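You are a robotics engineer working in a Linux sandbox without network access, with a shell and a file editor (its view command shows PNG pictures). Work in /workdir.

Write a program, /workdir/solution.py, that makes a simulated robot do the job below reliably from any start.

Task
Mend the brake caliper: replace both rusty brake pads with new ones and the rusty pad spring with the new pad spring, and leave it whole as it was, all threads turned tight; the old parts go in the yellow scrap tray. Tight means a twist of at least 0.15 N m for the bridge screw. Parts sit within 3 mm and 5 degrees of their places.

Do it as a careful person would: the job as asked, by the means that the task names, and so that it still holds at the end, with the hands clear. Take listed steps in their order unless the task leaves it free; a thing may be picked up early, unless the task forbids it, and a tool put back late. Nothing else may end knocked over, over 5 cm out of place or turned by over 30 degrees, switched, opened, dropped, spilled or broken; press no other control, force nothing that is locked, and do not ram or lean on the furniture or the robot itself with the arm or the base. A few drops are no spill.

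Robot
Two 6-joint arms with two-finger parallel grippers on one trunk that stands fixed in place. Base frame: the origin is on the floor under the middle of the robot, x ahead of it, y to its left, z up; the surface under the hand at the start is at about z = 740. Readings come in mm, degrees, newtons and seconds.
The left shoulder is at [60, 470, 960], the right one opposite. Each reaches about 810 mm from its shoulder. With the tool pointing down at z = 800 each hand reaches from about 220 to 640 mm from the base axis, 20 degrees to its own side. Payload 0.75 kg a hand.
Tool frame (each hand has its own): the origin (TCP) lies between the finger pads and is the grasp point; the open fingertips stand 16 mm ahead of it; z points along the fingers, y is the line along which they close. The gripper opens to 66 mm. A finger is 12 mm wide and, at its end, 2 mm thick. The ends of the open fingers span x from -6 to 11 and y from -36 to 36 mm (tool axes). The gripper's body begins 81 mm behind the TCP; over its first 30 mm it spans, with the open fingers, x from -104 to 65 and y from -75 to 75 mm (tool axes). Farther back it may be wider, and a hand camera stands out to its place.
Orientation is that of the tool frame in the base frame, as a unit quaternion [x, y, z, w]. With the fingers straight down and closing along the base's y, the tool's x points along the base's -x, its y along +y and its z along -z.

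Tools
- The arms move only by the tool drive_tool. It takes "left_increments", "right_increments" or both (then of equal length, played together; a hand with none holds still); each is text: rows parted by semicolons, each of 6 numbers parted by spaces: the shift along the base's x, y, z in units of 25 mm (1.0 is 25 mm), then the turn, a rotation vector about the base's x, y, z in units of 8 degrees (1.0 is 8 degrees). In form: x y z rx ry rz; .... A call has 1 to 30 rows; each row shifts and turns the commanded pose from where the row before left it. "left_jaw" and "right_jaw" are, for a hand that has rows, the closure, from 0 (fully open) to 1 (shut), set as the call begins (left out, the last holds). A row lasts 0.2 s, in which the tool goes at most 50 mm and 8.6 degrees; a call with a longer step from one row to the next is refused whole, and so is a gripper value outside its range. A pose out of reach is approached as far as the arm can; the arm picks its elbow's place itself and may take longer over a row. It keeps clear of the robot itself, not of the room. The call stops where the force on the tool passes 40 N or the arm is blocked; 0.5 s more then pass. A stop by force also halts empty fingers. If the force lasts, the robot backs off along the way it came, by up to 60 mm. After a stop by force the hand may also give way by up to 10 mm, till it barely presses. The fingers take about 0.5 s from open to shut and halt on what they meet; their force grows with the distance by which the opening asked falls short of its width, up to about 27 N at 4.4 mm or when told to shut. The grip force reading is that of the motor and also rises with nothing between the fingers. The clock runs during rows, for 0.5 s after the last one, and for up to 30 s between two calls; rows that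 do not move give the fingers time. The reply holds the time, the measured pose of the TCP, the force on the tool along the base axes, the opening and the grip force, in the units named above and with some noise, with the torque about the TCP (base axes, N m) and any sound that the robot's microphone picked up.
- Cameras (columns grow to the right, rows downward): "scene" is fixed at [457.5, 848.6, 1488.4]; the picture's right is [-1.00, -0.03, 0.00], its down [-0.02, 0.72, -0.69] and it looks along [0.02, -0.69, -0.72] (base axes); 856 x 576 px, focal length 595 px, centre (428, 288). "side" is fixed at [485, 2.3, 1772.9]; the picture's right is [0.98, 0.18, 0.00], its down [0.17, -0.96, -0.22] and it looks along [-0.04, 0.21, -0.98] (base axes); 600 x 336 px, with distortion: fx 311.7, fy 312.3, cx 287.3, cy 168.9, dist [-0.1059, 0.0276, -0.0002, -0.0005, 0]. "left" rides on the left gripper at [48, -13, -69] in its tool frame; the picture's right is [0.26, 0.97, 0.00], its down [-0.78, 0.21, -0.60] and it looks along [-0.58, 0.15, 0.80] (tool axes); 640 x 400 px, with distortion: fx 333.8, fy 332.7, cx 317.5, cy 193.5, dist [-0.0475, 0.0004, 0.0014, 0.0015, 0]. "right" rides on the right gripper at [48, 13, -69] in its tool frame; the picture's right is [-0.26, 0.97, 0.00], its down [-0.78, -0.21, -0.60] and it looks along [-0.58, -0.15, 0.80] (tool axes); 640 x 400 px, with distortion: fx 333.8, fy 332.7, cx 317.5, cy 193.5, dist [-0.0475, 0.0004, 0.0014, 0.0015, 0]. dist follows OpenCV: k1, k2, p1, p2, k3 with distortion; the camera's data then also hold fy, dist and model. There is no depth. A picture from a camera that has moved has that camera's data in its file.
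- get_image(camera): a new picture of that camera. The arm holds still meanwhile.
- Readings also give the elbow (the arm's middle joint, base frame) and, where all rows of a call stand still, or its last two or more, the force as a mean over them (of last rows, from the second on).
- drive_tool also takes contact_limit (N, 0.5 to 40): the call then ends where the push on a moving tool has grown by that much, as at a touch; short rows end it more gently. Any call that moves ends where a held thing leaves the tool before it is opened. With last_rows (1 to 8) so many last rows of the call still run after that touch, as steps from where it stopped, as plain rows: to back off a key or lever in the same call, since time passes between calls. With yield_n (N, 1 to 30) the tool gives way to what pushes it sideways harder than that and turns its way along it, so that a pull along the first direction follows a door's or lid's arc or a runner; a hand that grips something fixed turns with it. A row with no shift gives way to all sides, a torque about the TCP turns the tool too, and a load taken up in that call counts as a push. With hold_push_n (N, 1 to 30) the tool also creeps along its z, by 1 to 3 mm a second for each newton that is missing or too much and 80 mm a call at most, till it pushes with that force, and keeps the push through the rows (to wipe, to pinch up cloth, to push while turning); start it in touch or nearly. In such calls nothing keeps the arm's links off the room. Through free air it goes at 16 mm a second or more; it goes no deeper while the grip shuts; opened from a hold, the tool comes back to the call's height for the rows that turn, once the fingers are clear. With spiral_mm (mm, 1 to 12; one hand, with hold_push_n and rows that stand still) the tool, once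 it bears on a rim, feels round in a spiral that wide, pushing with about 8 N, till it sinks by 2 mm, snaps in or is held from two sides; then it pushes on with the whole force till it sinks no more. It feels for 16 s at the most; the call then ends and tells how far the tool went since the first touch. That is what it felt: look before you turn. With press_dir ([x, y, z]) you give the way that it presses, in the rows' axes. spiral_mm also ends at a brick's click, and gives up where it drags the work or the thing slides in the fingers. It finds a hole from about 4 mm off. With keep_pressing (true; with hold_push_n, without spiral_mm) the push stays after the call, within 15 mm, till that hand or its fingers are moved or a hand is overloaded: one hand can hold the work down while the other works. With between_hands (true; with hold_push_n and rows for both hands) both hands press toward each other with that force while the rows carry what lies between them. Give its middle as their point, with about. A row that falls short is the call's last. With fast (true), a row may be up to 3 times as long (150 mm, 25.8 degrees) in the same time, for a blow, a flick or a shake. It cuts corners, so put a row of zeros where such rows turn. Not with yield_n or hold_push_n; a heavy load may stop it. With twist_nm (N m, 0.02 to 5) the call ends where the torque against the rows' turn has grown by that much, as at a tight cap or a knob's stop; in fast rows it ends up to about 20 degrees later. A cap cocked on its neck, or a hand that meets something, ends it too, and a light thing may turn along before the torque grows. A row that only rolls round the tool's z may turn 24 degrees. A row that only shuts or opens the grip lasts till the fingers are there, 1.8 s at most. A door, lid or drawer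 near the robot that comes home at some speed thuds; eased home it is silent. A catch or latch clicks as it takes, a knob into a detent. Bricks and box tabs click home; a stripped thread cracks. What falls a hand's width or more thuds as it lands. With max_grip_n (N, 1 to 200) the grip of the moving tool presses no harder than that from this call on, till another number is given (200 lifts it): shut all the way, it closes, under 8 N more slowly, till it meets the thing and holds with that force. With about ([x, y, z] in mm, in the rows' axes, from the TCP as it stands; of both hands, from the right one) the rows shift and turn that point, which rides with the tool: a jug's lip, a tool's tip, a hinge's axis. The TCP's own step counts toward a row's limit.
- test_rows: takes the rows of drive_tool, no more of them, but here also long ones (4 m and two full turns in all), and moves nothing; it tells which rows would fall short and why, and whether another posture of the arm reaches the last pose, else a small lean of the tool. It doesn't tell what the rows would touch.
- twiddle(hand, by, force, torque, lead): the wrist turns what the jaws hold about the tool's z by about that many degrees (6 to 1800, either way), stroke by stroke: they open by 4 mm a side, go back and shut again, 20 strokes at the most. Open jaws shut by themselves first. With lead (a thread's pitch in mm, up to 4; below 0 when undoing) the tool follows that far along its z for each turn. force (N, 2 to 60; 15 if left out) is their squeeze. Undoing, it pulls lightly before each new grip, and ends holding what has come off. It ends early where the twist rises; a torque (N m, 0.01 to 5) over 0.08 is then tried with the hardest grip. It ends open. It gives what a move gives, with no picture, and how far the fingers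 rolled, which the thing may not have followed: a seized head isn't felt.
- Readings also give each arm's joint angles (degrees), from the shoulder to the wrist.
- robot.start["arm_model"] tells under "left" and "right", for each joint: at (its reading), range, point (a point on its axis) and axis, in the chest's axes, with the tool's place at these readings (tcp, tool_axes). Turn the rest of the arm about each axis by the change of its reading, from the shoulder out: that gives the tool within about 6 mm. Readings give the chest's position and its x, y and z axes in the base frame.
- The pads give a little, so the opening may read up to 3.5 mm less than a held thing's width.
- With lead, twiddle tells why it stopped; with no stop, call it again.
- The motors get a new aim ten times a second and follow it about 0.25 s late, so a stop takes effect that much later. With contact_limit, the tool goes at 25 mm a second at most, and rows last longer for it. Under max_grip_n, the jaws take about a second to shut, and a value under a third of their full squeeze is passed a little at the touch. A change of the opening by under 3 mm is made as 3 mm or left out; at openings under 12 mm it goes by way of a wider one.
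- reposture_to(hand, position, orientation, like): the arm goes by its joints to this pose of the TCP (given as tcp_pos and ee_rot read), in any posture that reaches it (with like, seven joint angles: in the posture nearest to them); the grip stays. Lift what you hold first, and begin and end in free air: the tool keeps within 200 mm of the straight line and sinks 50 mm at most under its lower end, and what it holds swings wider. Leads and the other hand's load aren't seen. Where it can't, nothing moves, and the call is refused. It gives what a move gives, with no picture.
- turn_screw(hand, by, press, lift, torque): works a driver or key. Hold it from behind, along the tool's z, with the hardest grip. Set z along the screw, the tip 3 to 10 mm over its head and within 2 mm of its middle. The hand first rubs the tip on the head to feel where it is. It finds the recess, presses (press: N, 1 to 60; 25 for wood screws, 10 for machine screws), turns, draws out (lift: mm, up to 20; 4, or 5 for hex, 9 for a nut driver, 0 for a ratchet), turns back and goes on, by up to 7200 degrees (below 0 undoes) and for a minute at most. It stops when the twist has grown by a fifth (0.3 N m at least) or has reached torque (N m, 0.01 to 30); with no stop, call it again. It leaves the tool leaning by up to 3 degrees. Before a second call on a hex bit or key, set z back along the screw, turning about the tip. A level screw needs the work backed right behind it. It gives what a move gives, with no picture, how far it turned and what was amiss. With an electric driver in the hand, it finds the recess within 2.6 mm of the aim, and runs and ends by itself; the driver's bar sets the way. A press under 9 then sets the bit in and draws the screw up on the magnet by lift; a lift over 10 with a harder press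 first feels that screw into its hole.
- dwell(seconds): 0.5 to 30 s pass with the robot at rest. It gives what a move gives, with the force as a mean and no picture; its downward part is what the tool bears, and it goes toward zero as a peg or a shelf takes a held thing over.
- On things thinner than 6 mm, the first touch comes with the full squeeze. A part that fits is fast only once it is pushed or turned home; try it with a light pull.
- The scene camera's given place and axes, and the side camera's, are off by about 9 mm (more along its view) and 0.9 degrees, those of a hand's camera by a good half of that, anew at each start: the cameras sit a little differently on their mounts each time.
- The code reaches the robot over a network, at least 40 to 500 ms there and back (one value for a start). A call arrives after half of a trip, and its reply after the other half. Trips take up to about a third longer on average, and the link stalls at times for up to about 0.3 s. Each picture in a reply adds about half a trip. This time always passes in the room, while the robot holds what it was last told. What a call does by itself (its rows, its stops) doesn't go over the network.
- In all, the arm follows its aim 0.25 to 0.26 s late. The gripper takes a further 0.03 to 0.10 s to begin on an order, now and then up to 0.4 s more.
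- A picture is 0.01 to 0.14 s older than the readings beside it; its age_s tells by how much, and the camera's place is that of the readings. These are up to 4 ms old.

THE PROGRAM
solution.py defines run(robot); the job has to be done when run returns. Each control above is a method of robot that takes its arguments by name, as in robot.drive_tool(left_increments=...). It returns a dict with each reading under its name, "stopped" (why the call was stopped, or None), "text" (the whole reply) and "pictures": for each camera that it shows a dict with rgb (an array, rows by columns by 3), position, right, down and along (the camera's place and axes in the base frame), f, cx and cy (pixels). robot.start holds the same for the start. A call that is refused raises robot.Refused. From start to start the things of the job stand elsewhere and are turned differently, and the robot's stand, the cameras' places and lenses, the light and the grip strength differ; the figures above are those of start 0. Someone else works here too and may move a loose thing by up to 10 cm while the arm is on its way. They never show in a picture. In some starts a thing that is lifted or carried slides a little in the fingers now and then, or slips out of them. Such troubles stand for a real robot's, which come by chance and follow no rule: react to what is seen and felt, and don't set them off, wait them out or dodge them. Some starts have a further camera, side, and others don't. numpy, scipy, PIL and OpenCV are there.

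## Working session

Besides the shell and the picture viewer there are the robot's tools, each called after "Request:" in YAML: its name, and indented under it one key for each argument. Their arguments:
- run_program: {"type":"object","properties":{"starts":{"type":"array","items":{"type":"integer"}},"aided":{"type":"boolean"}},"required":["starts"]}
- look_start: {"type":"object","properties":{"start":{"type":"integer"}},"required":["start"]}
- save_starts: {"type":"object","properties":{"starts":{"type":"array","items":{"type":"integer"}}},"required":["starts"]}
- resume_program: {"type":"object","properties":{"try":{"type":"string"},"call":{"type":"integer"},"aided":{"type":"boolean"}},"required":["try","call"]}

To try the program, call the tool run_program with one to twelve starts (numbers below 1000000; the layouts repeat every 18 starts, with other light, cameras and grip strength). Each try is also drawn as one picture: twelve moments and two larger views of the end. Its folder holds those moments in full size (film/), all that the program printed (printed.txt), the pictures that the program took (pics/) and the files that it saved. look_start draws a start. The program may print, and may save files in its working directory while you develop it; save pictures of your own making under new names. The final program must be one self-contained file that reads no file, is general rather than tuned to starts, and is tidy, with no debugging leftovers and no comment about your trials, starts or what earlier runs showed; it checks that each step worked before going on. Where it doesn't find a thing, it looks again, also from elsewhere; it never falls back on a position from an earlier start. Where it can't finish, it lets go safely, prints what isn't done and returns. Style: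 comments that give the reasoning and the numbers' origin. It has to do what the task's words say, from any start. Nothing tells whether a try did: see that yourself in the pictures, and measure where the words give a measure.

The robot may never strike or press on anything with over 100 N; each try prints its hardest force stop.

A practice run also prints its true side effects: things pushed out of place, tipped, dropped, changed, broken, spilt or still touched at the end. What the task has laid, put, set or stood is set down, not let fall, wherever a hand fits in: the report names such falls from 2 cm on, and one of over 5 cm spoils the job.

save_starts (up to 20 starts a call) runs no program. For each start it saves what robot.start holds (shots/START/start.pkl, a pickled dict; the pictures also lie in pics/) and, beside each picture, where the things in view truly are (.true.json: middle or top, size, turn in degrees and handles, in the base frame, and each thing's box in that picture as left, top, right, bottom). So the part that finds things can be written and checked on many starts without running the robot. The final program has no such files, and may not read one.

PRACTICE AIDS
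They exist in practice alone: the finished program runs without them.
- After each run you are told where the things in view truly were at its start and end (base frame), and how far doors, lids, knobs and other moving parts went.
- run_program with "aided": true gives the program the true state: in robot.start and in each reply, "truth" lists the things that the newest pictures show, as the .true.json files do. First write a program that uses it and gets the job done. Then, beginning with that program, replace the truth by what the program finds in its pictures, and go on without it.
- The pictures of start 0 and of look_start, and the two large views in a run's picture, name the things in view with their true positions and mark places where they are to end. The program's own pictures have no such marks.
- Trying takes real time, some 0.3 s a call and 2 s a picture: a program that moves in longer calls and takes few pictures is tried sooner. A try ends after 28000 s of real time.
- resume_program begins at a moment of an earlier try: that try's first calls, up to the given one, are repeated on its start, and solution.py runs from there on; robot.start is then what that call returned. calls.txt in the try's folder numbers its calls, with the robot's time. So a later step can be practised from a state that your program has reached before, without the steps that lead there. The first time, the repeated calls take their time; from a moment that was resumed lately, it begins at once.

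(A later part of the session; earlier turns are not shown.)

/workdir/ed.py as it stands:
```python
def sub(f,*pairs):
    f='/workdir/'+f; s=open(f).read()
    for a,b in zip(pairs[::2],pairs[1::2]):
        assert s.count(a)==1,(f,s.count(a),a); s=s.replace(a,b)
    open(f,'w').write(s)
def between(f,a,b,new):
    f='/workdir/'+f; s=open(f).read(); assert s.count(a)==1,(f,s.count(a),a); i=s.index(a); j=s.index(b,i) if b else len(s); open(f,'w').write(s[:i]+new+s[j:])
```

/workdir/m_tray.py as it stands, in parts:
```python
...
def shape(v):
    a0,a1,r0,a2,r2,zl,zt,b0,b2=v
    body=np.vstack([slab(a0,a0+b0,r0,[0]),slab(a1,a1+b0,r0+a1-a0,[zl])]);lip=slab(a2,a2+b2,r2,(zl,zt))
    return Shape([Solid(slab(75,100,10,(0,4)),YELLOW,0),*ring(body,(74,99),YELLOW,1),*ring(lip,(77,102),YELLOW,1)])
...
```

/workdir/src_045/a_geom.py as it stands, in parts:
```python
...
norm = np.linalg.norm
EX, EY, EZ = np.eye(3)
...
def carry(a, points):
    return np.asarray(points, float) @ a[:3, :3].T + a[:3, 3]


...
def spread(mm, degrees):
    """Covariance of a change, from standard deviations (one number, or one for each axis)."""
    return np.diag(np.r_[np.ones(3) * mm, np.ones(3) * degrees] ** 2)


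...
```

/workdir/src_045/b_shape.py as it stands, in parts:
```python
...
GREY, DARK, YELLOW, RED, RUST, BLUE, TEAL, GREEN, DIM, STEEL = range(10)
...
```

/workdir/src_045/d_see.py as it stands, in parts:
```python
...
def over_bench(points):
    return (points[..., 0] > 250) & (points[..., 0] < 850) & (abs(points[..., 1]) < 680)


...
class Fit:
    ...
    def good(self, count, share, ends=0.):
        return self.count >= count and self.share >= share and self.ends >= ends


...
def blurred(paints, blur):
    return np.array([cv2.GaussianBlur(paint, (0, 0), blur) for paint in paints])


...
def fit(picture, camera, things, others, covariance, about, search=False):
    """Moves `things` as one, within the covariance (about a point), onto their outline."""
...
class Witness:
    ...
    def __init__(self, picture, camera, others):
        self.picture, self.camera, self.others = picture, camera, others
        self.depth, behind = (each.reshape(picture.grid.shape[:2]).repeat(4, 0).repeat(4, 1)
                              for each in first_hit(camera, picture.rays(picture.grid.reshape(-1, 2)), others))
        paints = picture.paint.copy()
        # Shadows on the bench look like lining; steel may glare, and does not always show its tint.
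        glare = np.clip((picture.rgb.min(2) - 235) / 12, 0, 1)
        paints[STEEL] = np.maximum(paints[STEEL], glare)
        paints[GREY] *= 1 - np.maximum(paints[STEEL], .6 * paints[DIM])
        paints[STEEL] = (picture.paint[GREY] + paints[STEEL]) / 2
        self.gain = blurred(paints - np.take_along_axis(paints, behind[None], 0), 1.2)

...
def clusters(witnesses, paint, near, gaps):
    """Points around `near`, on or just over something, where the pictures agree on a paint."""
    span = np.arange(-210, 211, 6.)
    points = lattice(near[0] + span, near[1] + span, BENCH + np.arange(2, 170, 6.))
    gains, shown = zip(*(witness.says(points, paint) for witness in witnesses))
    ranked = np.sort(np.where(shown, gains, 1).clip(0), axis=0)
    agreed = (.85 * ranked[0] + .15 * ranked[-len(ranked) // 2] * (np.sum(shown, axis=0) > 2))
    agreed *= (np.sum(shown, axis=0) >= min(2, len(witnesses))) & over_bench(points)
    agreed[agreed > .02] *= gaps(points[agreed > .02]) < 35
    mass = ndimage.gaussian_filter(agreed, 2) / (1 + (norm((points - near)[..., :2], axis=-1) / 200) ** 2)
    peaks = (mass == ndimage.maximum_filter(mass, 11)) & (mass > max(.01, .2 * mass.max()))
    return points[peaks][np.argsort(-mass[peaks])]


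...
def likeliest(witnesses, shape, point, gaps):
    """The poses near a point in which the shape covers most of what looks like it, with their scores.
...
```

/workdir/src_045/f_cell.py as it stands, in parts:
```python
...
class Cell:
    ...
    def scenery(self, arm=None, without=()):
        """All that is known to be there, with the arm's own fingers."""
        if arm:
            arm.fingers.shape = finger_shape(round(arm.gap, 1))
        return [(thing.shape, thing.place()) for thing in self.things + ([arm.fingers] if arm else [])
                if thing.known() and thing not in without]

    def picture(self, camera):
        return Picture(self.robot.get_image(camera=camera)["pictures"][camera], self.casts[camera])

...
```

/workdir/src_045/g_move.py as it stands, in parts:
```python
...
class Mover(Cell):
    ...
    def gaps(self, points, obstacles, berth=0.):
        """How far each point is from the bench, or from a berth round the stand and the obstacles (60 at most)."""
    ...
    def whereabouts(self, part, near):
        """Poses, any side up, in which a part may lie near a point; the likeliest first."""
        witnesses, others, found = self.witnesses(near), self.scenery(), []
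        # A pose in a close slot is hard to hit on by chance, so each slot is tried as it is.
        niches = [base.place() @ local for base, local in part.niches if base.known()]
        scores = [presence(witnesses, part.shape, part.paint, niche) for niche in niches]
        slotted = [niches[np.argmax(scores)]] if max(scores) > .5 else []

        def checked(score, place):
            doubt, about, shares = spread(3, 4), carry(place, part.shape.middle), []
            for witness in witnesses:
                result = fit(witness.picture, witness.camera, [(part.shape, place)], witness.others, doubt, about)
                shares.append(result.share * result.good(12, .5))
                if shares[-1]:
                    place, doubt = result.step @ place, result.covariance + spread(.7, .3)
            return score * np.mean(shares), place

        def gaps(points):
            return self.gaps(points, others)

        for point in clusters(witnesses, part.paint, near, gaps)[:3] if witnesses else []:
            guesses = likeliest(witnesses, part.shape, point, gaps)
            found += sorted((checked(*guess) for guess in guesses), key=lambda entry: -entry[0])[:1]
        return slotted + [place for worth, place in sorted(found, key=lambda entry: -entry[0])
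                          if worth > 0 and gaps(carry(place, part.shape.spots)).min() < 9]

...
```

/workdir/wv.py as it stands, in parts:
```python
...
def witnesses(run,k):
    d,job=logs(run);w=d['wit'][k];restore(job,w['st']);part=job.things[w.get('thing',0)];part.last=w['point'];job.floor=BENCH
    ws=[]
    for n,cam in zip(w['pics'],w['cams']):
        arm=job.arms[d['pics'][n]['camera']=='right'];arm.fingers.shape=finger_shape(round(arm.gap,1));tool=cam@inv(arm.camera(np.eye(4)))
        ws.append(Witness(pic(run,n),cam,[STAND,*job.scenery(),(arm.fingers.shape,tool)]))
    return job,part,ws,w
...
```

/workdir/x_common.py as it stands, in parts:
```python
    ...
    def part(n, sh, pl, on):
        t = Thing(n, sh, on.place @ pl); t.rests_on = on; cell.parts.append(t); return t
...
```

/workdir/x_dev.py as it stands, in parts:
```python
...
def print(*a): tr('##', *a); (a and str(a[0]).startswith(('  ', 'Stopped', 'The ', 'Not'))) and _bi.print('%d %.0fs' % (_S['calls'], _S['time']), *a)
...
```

View /workdir/v/wv.png

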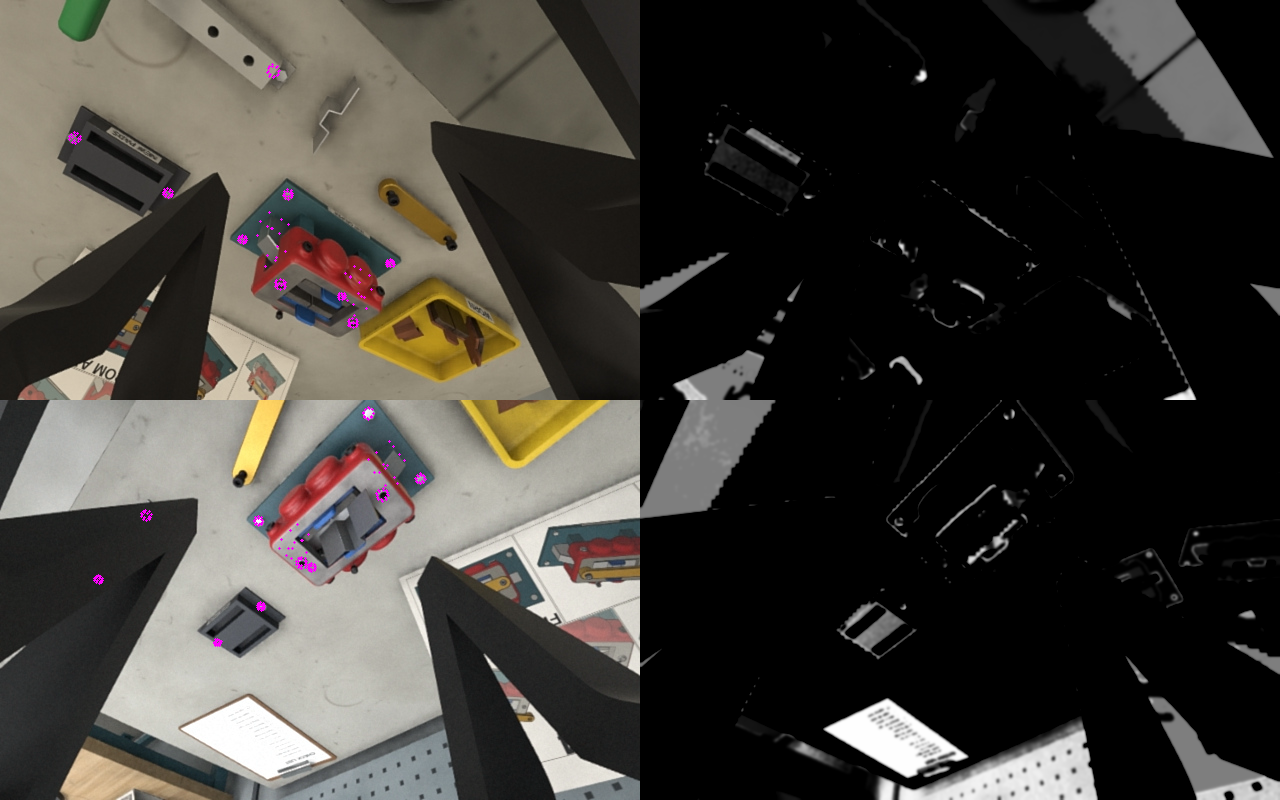

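```bash
cd /workdir && for r in runs/*; do grep -A6 "slipped out" $r/trace.txt | grep "slipped\|whereabouts\|wit#" | awk -v r=${r#runs/} '{print r, $0}' | sed 's/  */ /g' | grep -v "##" | cut -c1-140 | head -8; done
```

```text
032_start11 532 1139 whereabouts rusty spring [323.5 175. 768.4]
032_start11 547 1172 wit#1 [448.5 -17.5 860.7] up [ 0.6 0.7 -0.4]
032_start11 555 1197 whereabouts rusty spring [ 470. -268. 750.]
032_start11 571 1241 wit#2 [ 495. -481.7 866.7] up [ 0.1 -0.5 -0.8] [ 670.6 -237.9 780.4] up [-0.5 0.9 0.1]
032_start15 609 1232 whereabouts new pad [421.2 -72. 800.9]
032_start15 622 1258 wit#0 [416. -67.2 770.7] up [-0. 0. 1.]
032_start15 695 1408 whereabouts new spring [394.4 -77.3 754.5]
032_start15 708 1438 wit#1 [415.6 -84.3 741.5] up [ 0. -0. 1.]
032_start15 754 1547 whereabouts new spring [400.5 -79. 751.1]
032_start15 767 1576 wit#3 [379.1 -57.1 741.6] up [ 0.1 -0. 1. ] [ 593.6 -289. 863.2] up [-0.8 0.6 0.1] [ 560.8 -247.8 900.8] up [0.8 0.6 0.
039_start19 579 1295 whereabouts new spring [ 592.9 -135.5 745.5]
039_start19 593 1333 wit#0 [ 592.3 -128.7 740.5] up [0. 0. 1.] [ 483.6 -156.2 814.1] up [0.1 0. 1. ]
039_start2 459 1006 whereabouts rusty pad [494.7 51.2 845.6]
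039_start2 472 1038 wit#0 [496. 61.2 809.2] up [-0. 0.9 0.5]
039_start2 480 1063 whereabouts rusty pad [774. -24. 750.]
039_start2 480 1063 wit#1
044_start18 433 932 whereabouts rusty pad [430.2 88.6 958. ]
044_start18 447 962 wit#0 [390.3 -53.2 745.2] up [-1. -0. 0.1]
044_start18 617 1330 whereabouts rusty pad [473. 81.7 958. ]
044_start18 629 1354 wit#1 [574.1 -27.1 747.7] up [1. 0. 0.1] [692. 217.7 769.1] up [ 0.2 -0. 1. ]
044_start18 692 1508 whereabouts rusty pad [ 422.2 -201.1 808.3]
044_start18 706 1539 wit#2 [ 426.5 -205.7 746.9] up [ 1. 0. -0.]
044_start18 866 1904 whereabouts rusty pad [468.4 440. 881.4]
044_start18 879 1930 wit#3 [509.7 462.1 755.2] up [-1. 0.3 0. ]
044_start22 544 1156 whereabouts rusty pad [500.9 51. 836.7]
044_start22 557 1188 wit#0 [480.3 52.9 824.1] up [ 0.7 -0. -0.7]
044_start22 565 1211 whereabouts rusty pad [782. 40. 750.]
044_start22 565 1211 wit#1
044_start23 674 1387 whereabouts new pad [ 498.6 -309. 796.3]
044_start23 687 1419 wit#0 [ 520.7 -308.9 772.3] up [ 0.9 -0.1 -0.4]
044_start23 699 1452 whereabouts new pad [386. 12. 750.]
044_start23 712 1484 wit#1
045_start36 420 851 whereabouts rusty pad [491.4 153. 892.2]
045_start36 432 877 wit#0 [484.7 146.5 848.6] up [-0.2 -0.4 0.9]
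045_start51 596 1236 whereabouts new pad [ 480.2 -147.7 754.9]
045_start51 609 1265 wit#2 [ 481.9 -143.7 746.8] up [ 1. -0. -0.]
045_start51 954 1972 whereabouts new spring [ 454.2 -289.6 799.7]
045_start51 967 2000 wit#9 [ 457.9 -287. 739.8] up [ 0. -0. 1.]
045_start51 1050 2185 whereabouts new spring [368.8 -21.6 773. ]
045_start51 1063 2213 wit#12 [ 518.9 -152.8 786.3] up [ 0.2 -0.7 -0.7]
045_start51 1073 2246 whereabouts new spring [ 250. -128. 750.]
045_start51 1086 2274 wit#13
```

```bash
cd /workdir && python3 - <<'E'
from ed import *
between('src/d_see.py',"        # Shadows on the bench look like lining; steel may glare","        self.gain = blurred(",
'''        # Shadows on the bench and lit dark paint look like lining; steel may glare, or mirror the bench.
        steel = np.maximum(paints[STEEL], np.clip((picture.rgb.min(2) - 235) / 12, 0, 1))
        paints[DARK] = np.maximum(paints[DARK], paints[DIM])
        paints[STEEL] = (paints[GREY] + np.maximum(steel, .3 * paints[DIM])) / 2
        paints[GREY] *= 1 - np.maximum(steel, .6 * paints[DIM])
        paints[DIM] *= 1 - steel
''')
sub('src/d_see.py',"& over_bench(points)\n    agreed[","& over_bench(points - 25 * EX)\n    agreed[",
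"(norm((points - near)[..., :2], axis=-1) / 200) ** 2)","(norm((points - near)[..., :2], axis=-1) / 120) ** 2)")
sub('src/g_move.py',"gaps)[:3] if witnesses","gaps)[:4] if witnesses")
E
time python3 t_wit.py "new spring" | cut -c1-100
```

```text
032_start15:1 new spring dist 19 z 9 tilt 3 -> 0 of 1 [4. 0.] 2s
032_start15:2 new spring dist 87 z 6 tilt 0 -> 0 of 1 [6. 0.] 3s
032_start15:3 new spring dist 35 z 9 tilt 4 -> 0 of 1 [5. 1.] 3s
039_start19:0 new spring dist 8 z 6 tilt 0 -> 0 of 1 [3. 0.] 3s
044_start18:4 new spring dist 23 z 6 tilt 0 -> 0 of 1 [4. 1.] 3s
045_start36:1 new spring dist 28 z 100 tilt 119 -> 0 of 2 [4. 6.] 9s
045_start36:6 new spring dist 28 z 100 tilt 119 -> 0 of 2 [4. 1.] 10s
045_start36:11 new spring dist 28 z 100 tilt 119 -> 0 of 3 [5. 4.] 11s
045_start51:9 new spring dist 5 z 6 tilt 0 -> 0 of 1 [3. 1.] 2s
045_start51:10 new spring dist 72 z 6 tilt 0 -> 0 of 1 [2. 0.] 2s
045_start51:11 new spring dist 2 z 6 tilt 0 -> 0 of 1 [3. 0.] 2s
045_start51:12 new spring dist 7 z 19 tilt 90 -> 0 of 1 [6. 1.] 4s
045_start51:13 new spring dist 153 z 19 tilt 90 -> MISS of 4 [13. 42.] 10s
045_start51:14 new spring dist 86 z 19 tilt 90 -> 2 of 3 [ 2. 17.] 7s
045_start51:17 new spring dist 7 z 19 tilt 90 -> 0 of 1 [6. 1.] 3s
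045_start51:18 new spring dist 153 z 19 tilt 90 -> MISS of 3 [20. 40.] 7s
045_start51:19 new spring dist 86 z 19 tilt 90 -> 2 of 3 [ 2. 17.] 6s
045_start51:21 new spring dist 173 z 19 tilt 90 -> MISS of 1 [ 7. 72.] 3s
045_start51:22 new spring dist 7 z 19 tilt 90 -> 0 of 1 [5. 1.] 3s
045_start51:23 new spring dist 153 z 19 tilt 90 -> MISS of 2 [17. 34.] 6s
045_start51:24 new spring dist 86 z 19 tilt 90 -> MISS of 3 [ 3. 21.] 6s
045_start51:26 new spring dist 173 z 19 tilt 90 -> 0 of 2 [ 4. 11.] 3s
045_start51:27 new spring dist 7 z 19 tilt 90 -> 0 of 1 [5. 1.] 3s
045_start51:28 new spring dist 153 z 19 tilt 90 -> MISS of 3 [14. 39.] 6s
045_start51:29 new spring dist 87 z 19 tilt 90 -> 0 of 3 [6. 1.] 7s
045_start51:31 new spring dist 173 z 19 tilt 90 -> 0 of 1 [ 5. 11.] 2s
045_start51:32 new spring dist 7 z 19 tilt 90 -> 0 of 2 [5. 1.] 6s
045_start51:33 new spring dist 153 z 19 tilt 90 -> 0 of 1 [6. 0.] 4s
real	2m16.392s
user	3m29.901s
sys	0m2.009s
```

```bash
cd /workdir && (python3 t_wit.py "pad"; python3 t_wit.py "rusty spring"; python3 t_wit.py bridge) > v/wit1.txt; grep -v -- "-> 0 of" v/wit1.txt; wc -l v/wit1.txt; echo before; grep -v "new spring" v/wit0.txt | grep -v -- "-> 0 of"
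```

```text
044_start18:3 rusty pad dist 56 z 12 tilt 89 -> MISS of 0 0 2s
045_start40:2 rusty pad dist 167 z 13 tilt 86 -> MISS of 1 [ 9. 32.] 2s
045_start41:4 new pad dist 68 z 19 tilt 86 -> MISS of 0 0 2s
045_start61:1 new pad dist 38 z 102 tilt 73 -> 1 of 2 [3. 3.] 1s
045_start61:5 new pad dist 9 z 32 tilt 0 -> MISS of 0 0 0s
032_start11:3 rusty spring dist 129 z 103 tilt 54 -> MISS of 1 [ 7. 54.] 3s
032_start11:4 rusty spring dist 32 z 105 tilt 62 -> MISS of 1 [13. 31.] 4s
51 v/wit1.txt
before
032_start11:3 rusty spring dist 129 z 103 tilt 54 -> MISS of 2 [ 7. 54.] 3s
032_start11:4 rusty spring dist 32 z 105 tilt 62 -> MISS of 1 [16. 49.] 4s
044_start18:3 rusty pad dist 56 z 12 tilt 89 -> MISS of 0 0 4s
045_start40:2 rusty pad dist 167 z 13 tilt 86 -> MISS of 1 [ 9. 32.] 2s
045_start61:1 new pad dist 38 z 102 tilt 73 -> 1 of 2 [3. 3.] 3s
045_start61:5 new pad dist 9 z 32 tilt 0 -> MISS of 0 0 0s
```

```bash
cd /workdir && cat src/i_screw.py; cat src/a_geom.py | sed -n 1,114p
```

```text
# ---------------------------------------------------------------------------------------------
# Turning the screws. At the caliper the arms cannot stand the long hex key upright, but the top
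# of each head is six-sided, and fingertips on its flats give about 0.2 N m before they slip.
# ---------------------------------------------------------------------------------------------

TIGHT = .15         # N m, from the task


class Spinner:
    """One hand at one screw, turning about the screw's axis stroke by stroke."""

    OPEN = 24.      # leaves 5 mm on each side of the head

    def __init__(self, job, screw):
        self.job, self.screw, self.flats = job, screw, None
        yaws, point = np.arange(-160, 161, 5), screw.place()[:3, 3] + EZ * 10
        choices = []
        for arm in job.arms:
            for lean in (0, 10, 15, 20, 25, 30, 35):
                tools = np.array([leaning(arm, point, lean, yaw) for yaw in yaws])
                bad = yaws[np.isinf(arm.strain(tools)) | (arm.rough_joints(tools)[:, 2] < 26)]
                low, high = max([-165, *bad[bad <= 0]]) + 5, min([165, *bad[bad >= 0]]) - 5
                if high - low >= 60:
                    choices.append((high - low - 3 * lean, arm, lean, low, high))
        if not choices:
            raise Trouble("no hand can turn the " + screw.name)
        _, self.arm, self.lean, self.low, self.high = max(choices, key=lambda choice: choice[0])
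        self.middle = (self.low + self.high) / 2
        job.use(self.arm)
        self.arm.open_to(self.OPEN)
        for yaw, back in ((self.low / 4, 70), (self.high / 4, 35)):
            self.yaw = yaw
            if self.arm.joints_for(backed(self.tool(yaw), back)) is not None:
                job.travel(self.arm, backed(self.tool(yaw), back))
                job.learn(job.snap(self.arm), self.arm, job.caliper, [job.bridge])

    def rise(self):
        """How far the head stands above its seat."""
        return self.screw.on(self.job.caliper)[2, 3] - HEAD_SEAT

    def tool(self, yaw, press=0):
        """A deep grip, just clear of the bridge, holds best; but the head's lowest 3 mm are round,
        so for a hard twist the fingertips stay above them (`flats` then says by how much more)."""
        if self.flats is None:
            height = max(1.5, 2.3 + .04 * self.lean - self.rise())
        else:
            height = 4.4 + .03 * self.lean + self.flats
        return leaning(self.arm, self.screw.place()[:3, 3] + EZ * (height - press), self.lean, yaw)

    def swing(self, yaw, pace=7.5, press=0, touching=False):
        """Returns whether the hand got there unstopped."""
        yaws = np.linspace(self.yaw, yaw, int(abs(yaw - self.yaw) / pace) + 2)[1:]
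        path = self.arm.path_through([self.tool(each, press) for each in yaws])
        stopped = self.arm.follow(path, touching, 2 * touching)
        self.yaw = yaws[norm(path - self.arm.joints, axis=1).argmin()] if stopped else yaw
        return not stopped

    def come_down(self):
        self.arm.approach(backed(self.tool(self.yaw), 12), 6, 1.5, 3, tries=3)
        self.arm.glide(self.tool(self.yaw), 3)

    def leave(self):
        self.arm.glide(backed(self.tool(self.yaw), 25), 5)

    def look(self):
        """Measures the head's height. Returns whether it stands upright about where believed."""
        picture = self.job.snap(self.arm)
        self.job.learn(picture, self.arm, self.job.caliper, [self.job.bridge])
        self.job.widen(self.screw, spread((.1, .1, .7), .1))
        return self.job.learn(picture, self.arm, self.screw, count=12, share=.6)

    def holding(self):
        """The head reads 10.5 across its flats and 12 across its corners."""
        return 9.5 < self.arm.gap < 13.5

    def grip(self, yaw):
        if self.swing(yaw):
            self.arm.settle(self.tool(yaw), 1.5, 1)
            self.arm.shut()
        return self.holding()

    def let_go(self, held):
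        """After a grip that missed or slid off, the hand finds the head anew."""
        self.arm.open_to(self.OPEN)
        if not held:
            self.leave()
            self.look()
            self.come_down()
        return held

    def turn(self, yaw, pace, press=0):
        return self.swing(yaw, pace, press, True) and self.holding()

    def hard_arc(self, attempt):
        """The ends of a slow stroke on the flats; its place and height change with each attempt."""
        self.flats = (0, -.6, .6)[attempt % 3]
        half = min(36, self.high - self.middle)
        middle = np.clip(self.middle + (0, 20, -20, 40)[attempt % 4], self.low + half, self.high - half)
        return middle - half, middle + half

    def spin(self, sense):
        """Light strokes for about a turn, then a look at the head; sense 1 undoes."""
        self.flats, span = None, self.high - self.low
        first, last = (self.low, self.high)[::sense]
        for _ in range(int(np.ceil(300 / span))):
            # The thread takes only under a light push; aiming 4 mm too deep gives about 2 N.
            press = 4 * (sense < 0 and self.rise() > SCREW_FREE - 1.2)
            if self.let_go(self.grip(first) and self.turn(last, 7.5, press)):
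                rise = np.clip(self.rise() + sense * PITCH * span / 360, 0, SCREW_FREE)
                self.screw.local = raised(self.screw.local, rise - self.rise())
        self.swing(self.middle)
        self.look()

    def lifts_out(self):
        """A light pull: a free screw comes up with the hand, a held one lets it rise 5 mm at most."""
        if not self.grip(self.middle):
            return self.let_go(False)
        low = self.arm.place()
        held = not self.arm.glide(raised(low, 13), 3, touching=True) and self.holding()
        rose = self.arm.place()[2, 3] - low[2, 3]
        self.arm.glide(low if held else self.arm.place(), 3, touching=True)
        return self.let_go(held) and rose > 8.5

    def undo(self):
        if self.rise() > SCREW_FREE - 1.2 and not self.look():
            return None     # only a screw that has left its thread can lean
        self.come_down()
        self.look()
        for attempt in range(20):
            if self.rise() < 1.2:
                first, last = self.hard_arc(attempt)
                self.let_go(self.grip(first) and self.turn(last, 2.5))
            self.spin(1)
            if self.rise() > SCREW_FREE - 1.2 and self.lifts_out():
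                return self.leave()
        raise Trouble("the %s does not come out of its thread" % self.screw.name)

    def centre(self):
        """A screw that came down on its bush's rim leans; a pinch from two sides rights it."""
        self.flats = 0
        self.arm.open_to(32)
        self.come_down()
        for _ in range(4):
            seen = 0
            for yaw in (self.middle - 45, self.middle + 45):
                self.grip(np.clip(yaw, self.low, self.high))
                self.arm.open_to(32)
                seen += self.look() > 0
            if seen == 2 and self.rise() < SCREW_FREE + 1.3:
                return self.leave()
        raise Trouble("the %s does not drop into its hole" % self.screw.name)

    def twists(self, yaws):
        """Turns on in steps, and after each reads the twist about the screw off the wrist."""
        readings = []
        for yaw in yaws:
            if not self.swing(yaw, 3.1, touching=True) or self.arm.gap < 9.5:
                break
            moment = self.arm.reply[self.arm.side + "_moment"]
            readings.append(-self.arm.place()[:3, 2] @ moment / np.cos(np.radians(self.lean)))
        return readings

    def force_on(self, attempt):
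        """Turns the head until the fingers ride over its corners. Returns the twist that took.

        A dry run with open fingers shows the wrist's own friction. The twist peaks briefly at
        each corner and single readings scatter by 0.03 N m, so two in a row are averaged."""
        last, first = self.hard_arc(attempt)
        self.swing(first)
        idle = self.twists(np.linspace(first, last, 7)[1:])
        loaded = self.twists(np.linspace(first, last, 13)[1:]) if self.grip(first) else []
        self.let_go(self.holding())
        if len(idle) < 6 or len(loaded) < 2:
            return 0.
        return np.convolve(loaded, (.5, .5), "valid").max() - np.mean(idle)

    def tighten(self):
        """Returns whether the twist was confirmed; each hard stroke adds a little to it."""
        self.come_down()
        self.look()
        twists = []
        for attempt in range(24):
            if max(twists, default=0) < TIGHT / 2:
                self.spin(-1)
            if self.rise() < 1:
                twists.append(self.force_on(attempt))
            if sum(twist >= TIGHT for twist in twists) == 3 or len(twists) == 12:
                self.leave()
                print("  the %s took up to %.2f N m" % (self.screw.name, max(twists)))
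                return max(twists) >= TIGHT
        raise Trouble("the %s does not go down its thread" % self.screw.name)
from collections import namedtuple
from functools import lru_cache
from itertools import islice

import cv2
import numpy as np
from scipy import ndimage
from scipy.spatial import ConvexHull, KDTree
from scipy.spatial.transform import Rotation

norm = np.linalg.norm
EX, EY, EZ = np.eye(3)
ORIGIN = np.zeros(3)


# ---------------------------------------------------------------------------------------------
# Poses. A pose is a 4 x 4 matrix in mm. A small change of a pose is six numbers: a shift in mm
# and a rotation vector in degrees, both along the base axes, turning about a named point.
# ---------------------------------------------------------------------------------------------

def turn(vector):
    return Rotation.from_rotvec(vector, degrees=True).as_matrix()


def turn_of(matrix):
    return Rotation.from_matrix(matrix).as_rotvec(degrees=True)


def rot_x(angle):
    c, s = np.cos(np.radians(angle)), np.sin(np.radians(angle))
    return np.array([[1., 0, 0], [0, c, -s], [0, s, c]])


def rot_y(angle):
    c, s = np.cos(np.radians(angle)), np.sin(np.radians(angle))
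    return np.array([[c, 0, s], [0, 1., 0], [-s, 0, c]])


def rot_z(angle):
    c, s = np.cos(np.radians(angle)), np.sin(np.radians(angle))
    return np.array([[c, -s, 0], [s, c, 0], [0, 0, 1.]])


def pose(position=(0, 0, 0), rotation=np.eye(3)):
    result = np.eye(4)
    result[:3, :3], result[:3, 3] = rotation, position
    return result


def inv(a):
    return pose(-a[:3, :3].T @ a[:3, 3], a[:3, :3].T)


def carry(a, points):
    return np.asarray(points, float) @ a[:3, :3].T + a[:3, 3]


def shifted(a, shift):
    return pose(shift) @ a


def raised(a, height):
    return shifted(a, EZ * height)


def backed(tool, distance):
    """The tool drawn back along its fingers."""
    return tool @ pose((0, 0, -distance))


def motion(change, about=ORIGIN):
    """The pose that applies a change of six numbers about the given point."""
    rotation = turn(change[3:])
    return pose(about + change[:3] - rotation @ about, rotation)


def turned(a, vector, about):
    return motion(np.r_[ORIGIN, vector], about) @ a


def change_between(a, b, about=None):
    """The six numbers that take pose a to pose b, about a's origin unless a point is given."""
    about = a[:3, 3] if about is None else about
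    step = b @ inv(a)
    return np.r_[carry(step, about) - about, turn_of(step[:3, :3])]


def unit(vector):
    return vector / norm(vector, axis=-1, keepdims=True)


def angle_between(a, b):
    return np.degrees(np.arccos(np.clip(unit(a) @ unit(b), -1, 1)))


def yaw_of(a):
    return np.degrees(np.arctan2(a[1, 0], a[0, 0]))


def wrapped(angle, period=360):
    return (angle + period / 2) % period - period / 2


def spread(mm, degrees):
    """Covariance of a change, from standard deviations (one number, or one for each axis)."""
    return np.diag(np.r_[np.ones(3) * mm, np.ones(3) * degrees] ** 2)


def lever(offset):
    """Maps a change about one point to the same change about a point lying `offset` from it."""
    result = np.eye(6)
    result[:3, 3:] = np.radians(np.cross(offset, np.eye(3)))
    return result
```

```bash
cd /workdir && python3 wv.py 045_start41:4 044_start18:3 045_start61:5 045_start40:2 | cut -c1-250
```

```text
045_start41:4 1s true ([521.0, -230.0, 759.0], 86) clusters [[533.0, -211.0, 742.0]] found []
044_start18:3 1s true ([440.0, 393.0, 777.0], 12) clusters [[468.0, 458.0, 742.0]] found []
045_start61:5 0s true ([336.0, 302.0, 772.0], 0) clusters [] found []
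045_start40:2 1s true ([523.0, 393.0, 753.0], 86) clusters [[489.0, 407.0, 748.0]] found [([531.0, 390.0, 751.0], [-0.88, 0.09, -0.47])]
```

View /workdir/v/wv.png

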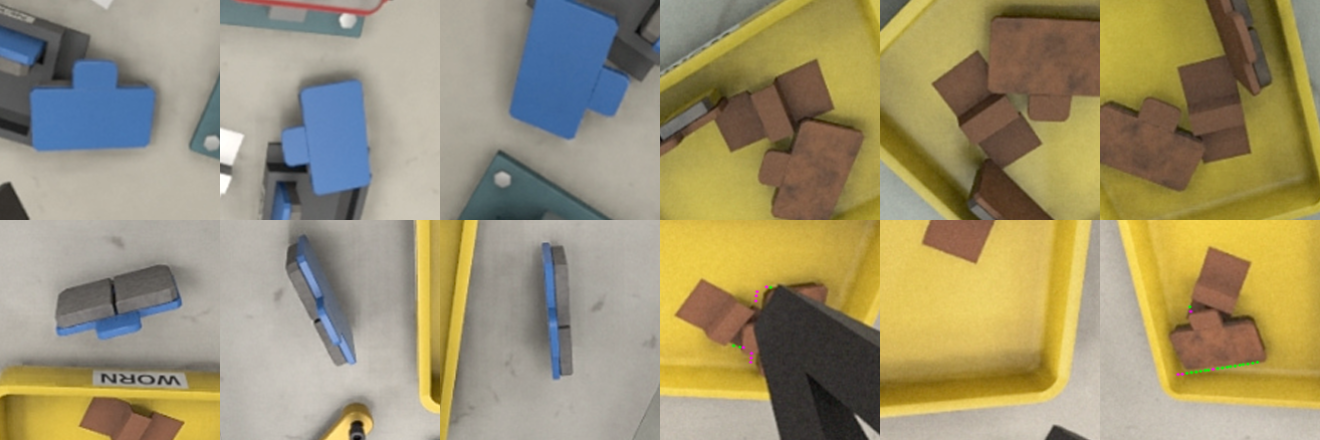

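```bash
cd /workdir && cat > t_tmp.py <<'E'
from wv import *
for a in sys.argv[1:]:
    run,k=a.split(':');job,part,ws,w=witnesses(run,int(k));others=job.scenery();gaps=lambda p:job.gaps(p,others)
    for point in clusters(ws,part.paint,part.last,gaps)[:4]:
        print('cluster',point)
        for score,place in likeliest(ws,part.shape,point,gaps):
            doubt, about, shares = spread(3, 4), carry(place, part.shape.middle), []
            s='  %.3f %s up %s'%(score,about.round(),place[2,:3].round(2))
            for witness in ws:
                result = fit(witness.picture, witness.camera, [(part.shape, place)], witness.others, doubt, about)
                shares.append((result.count,round(result.share,2)))
                if result.good(12,.5): place, doubt = result.step @ place, result.covariance + spread(.7, .3)
            print(s,shares,'gap %.1f'%gaps(carry(place,part.shape.spots)).min())
E
python3 t_tmp.py 045_start41:4 044_start18:3 045_start40:2 032_start11:4
```

```text
cluster [ 532.84 -211.35  742.  ]
  0.767 [ 529. -223.  754.] up [-0.96 -0.26  0.  ] [(19, 0.22), (4, 0.07), (16, 0.2)] gap -3.6
  0.746 [ 527. -217.  751.] up [-0.97  0.15 -0.18] [(10, 0.16), (7, 0.14), (13, 0.17)] gap -5.8
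  0.726 [ 534. -223.  748.] up [-1.   -0.07  0.03] [(2, 0.04), (7, 0.09), (12, 0.15)] gap -2.9
cluster [468.4  458.03 742.  ]
  0.881 [508. 469. 751.] up [-0.98 -0.17 -0.03] [(12, 0.19), (12, 0.19), (26, 0.33)] gap -2.9
  0.818 [512. 461. 754.] up [-0.97  0.16  0.16] [(10, 0.2), (7, 0.14), (12, 0.18)] gap -5.3
  0.762 [501. 460. 753.] up [-0.97  0.24 -0.02] [(15, 0.25), (15, 0.18), (27, 0.46)] gap -2.8
cluster [489.44 406.58 748.  ]
  0.178 [524. 398. 752.] up [-0.85  0.06 -0.52] [(7, 0.47), (0, 0.0), (9, 0.38)] gap -5.2
  0.177 [529. 394. 754.] up [-0.88  0.11 -0.46] [(6, 0.75), (0, 0.0), (17, 0.81)] gap -5.4
  0.146 [518. 381. 774.] up [-0.68  0.57  0.46] [(5, 0.5), (0, 0.0), (15, 0.37)] gap -5.6
  0.145 [524. 395. 761.] up [-0.82 -0.06  0.57] [(5, 0.16), (0, 0.0), (6, 0.18)] gap -4.6
cluster [462.87 -61.65 838.  ]
  0.521 [460. -47. 846.] up [-0.14  0.01  0.99] [(18, 0.39), (39, 0.72), (11, 0.18)] gap -1.9
  0.517 [460. -42. 838.] up [-0.28  0.17 -0.95] [(16, 0.34), (20, 0.36), (30, 0.52)] gap -6.6
  0.512 [461. -58. 848.] up [-0.02 -0.5   0.87] [(24, 0.51), (23, 0.52), (15, 0.29)] gap -4.5
  0.511 [457. -51. 856.] up [0.3  0.22 0.93] [(16, 0.32), (16, 0.3), (29, 0.45)] gap -1.8
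  0.488 [461. -46. 837.] up [ 0.37 -0.11 -0.92] [(20, 0.42), (15, 0.29), (22, 0.39)] gap -5.3
  0.480 [460. -40. 840.] up [ 0.06 -0.48 -0.87] [(10, 0.21), (18, 0.38), (20, 0.38)] gap -4.0
```

```bash
cd /workdir && python3 - <<'E'
from ed import *
between('src/d_see.py',"    mass = ndimage.gaussian_filter(agreed, 2)","\n\ndef presence",
'''    mass = ndimage.gaussian_filter(agreed, 2.5)
    peaks = mass == ndimage.maximum_filter(mass, 11)
    mass /= 1 + (norm((points - near)[..., :2], axis=-1) / 120) ** 2
    peaks &= mass > max(.005, .15 * mass.max())
    return points[peaks][np.argsort(-mass[peaks])]
''')
E
python3 t_tmp.py 045_start41:4 044_start18:3 045_start61:5 032_start11:4
```

```text
cluster [ 532.84 -223.35  742.  ]
  0.952 [ 525. -227.  757.] up [-0.96  0.28  0.04] [(72, 0.97), (48, 1.0), (52, 0.98)] gap -1.6
  0.785 [ 528. -228.  756.] up [-0.97 -0.25  0.09] [(11, 0.21), (11, 0.26), (14, 0.21)] gap -4.4
  0.781 [ 535. -222.  755.] up [-0.95 -0.28 -0.12] [(50, 0.65), (28, 0.64), (33, 0.6)] gap -1.9
  0.742 [ 528. -218.  755.] up [-0.93  0.15 -0.32] [(12, 0.16), (10, 0.19), (17, 0.16)] gap -2.0
cluster [516.4  464.03 742.  ]
  0.894 [508. 469. 745.] up [-1.   -0.01  0.02] [(14, 0.2), (12, 0.16), (22, 0.33)] gap -2.5
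  0.823 [511. 463. 752.] up [-0.98  0.2   0.04] [(9, 0.16), (15, 0.21), (14, 0.2)] gap -3.6
  0.745 [502. 459. 746.] up [-1.    0.03 -0.  ] [(12, 0.24), (9, 0.14), (7, 0.13)] gap -2.4
cluster [462.87 -55.65 838.  ]
  0.522 [459. -47. 846.] up [-0.1  -0.03  0.99] [(18, 0.38), (42, 0.68), (10, 0.17)] gap -1.9
  0.520 [461. -46. 844.] up [-0.16  0.01  0.99] [(16, 0.33), (39, 0.76), (10, 0.2)] gap -1.8
  0.511 [461. -57. 848.] up [-0.09 -0.48  0.87] [(15, 0.39), (20, 0.45), (26, 0.47)] gap -4.0
  0.507 [461. -42. 836.] up [-0.33  0.06 -0.94] [(15, 0.31), (20, 0.36), (23, 0.45)] gap -5.1
  0.507 [456. -50. 858.] up [0.33 0.24 0.91] [(13, 0.27), (12, 0.24), (27, 0.41)] gap -2.0
  0.487 [461. -46. 837.] up [ 0.43  0.   -0.9 ] [(16, 0.33), (18, 0.32), (20, 0.38)] gap -5.5
```

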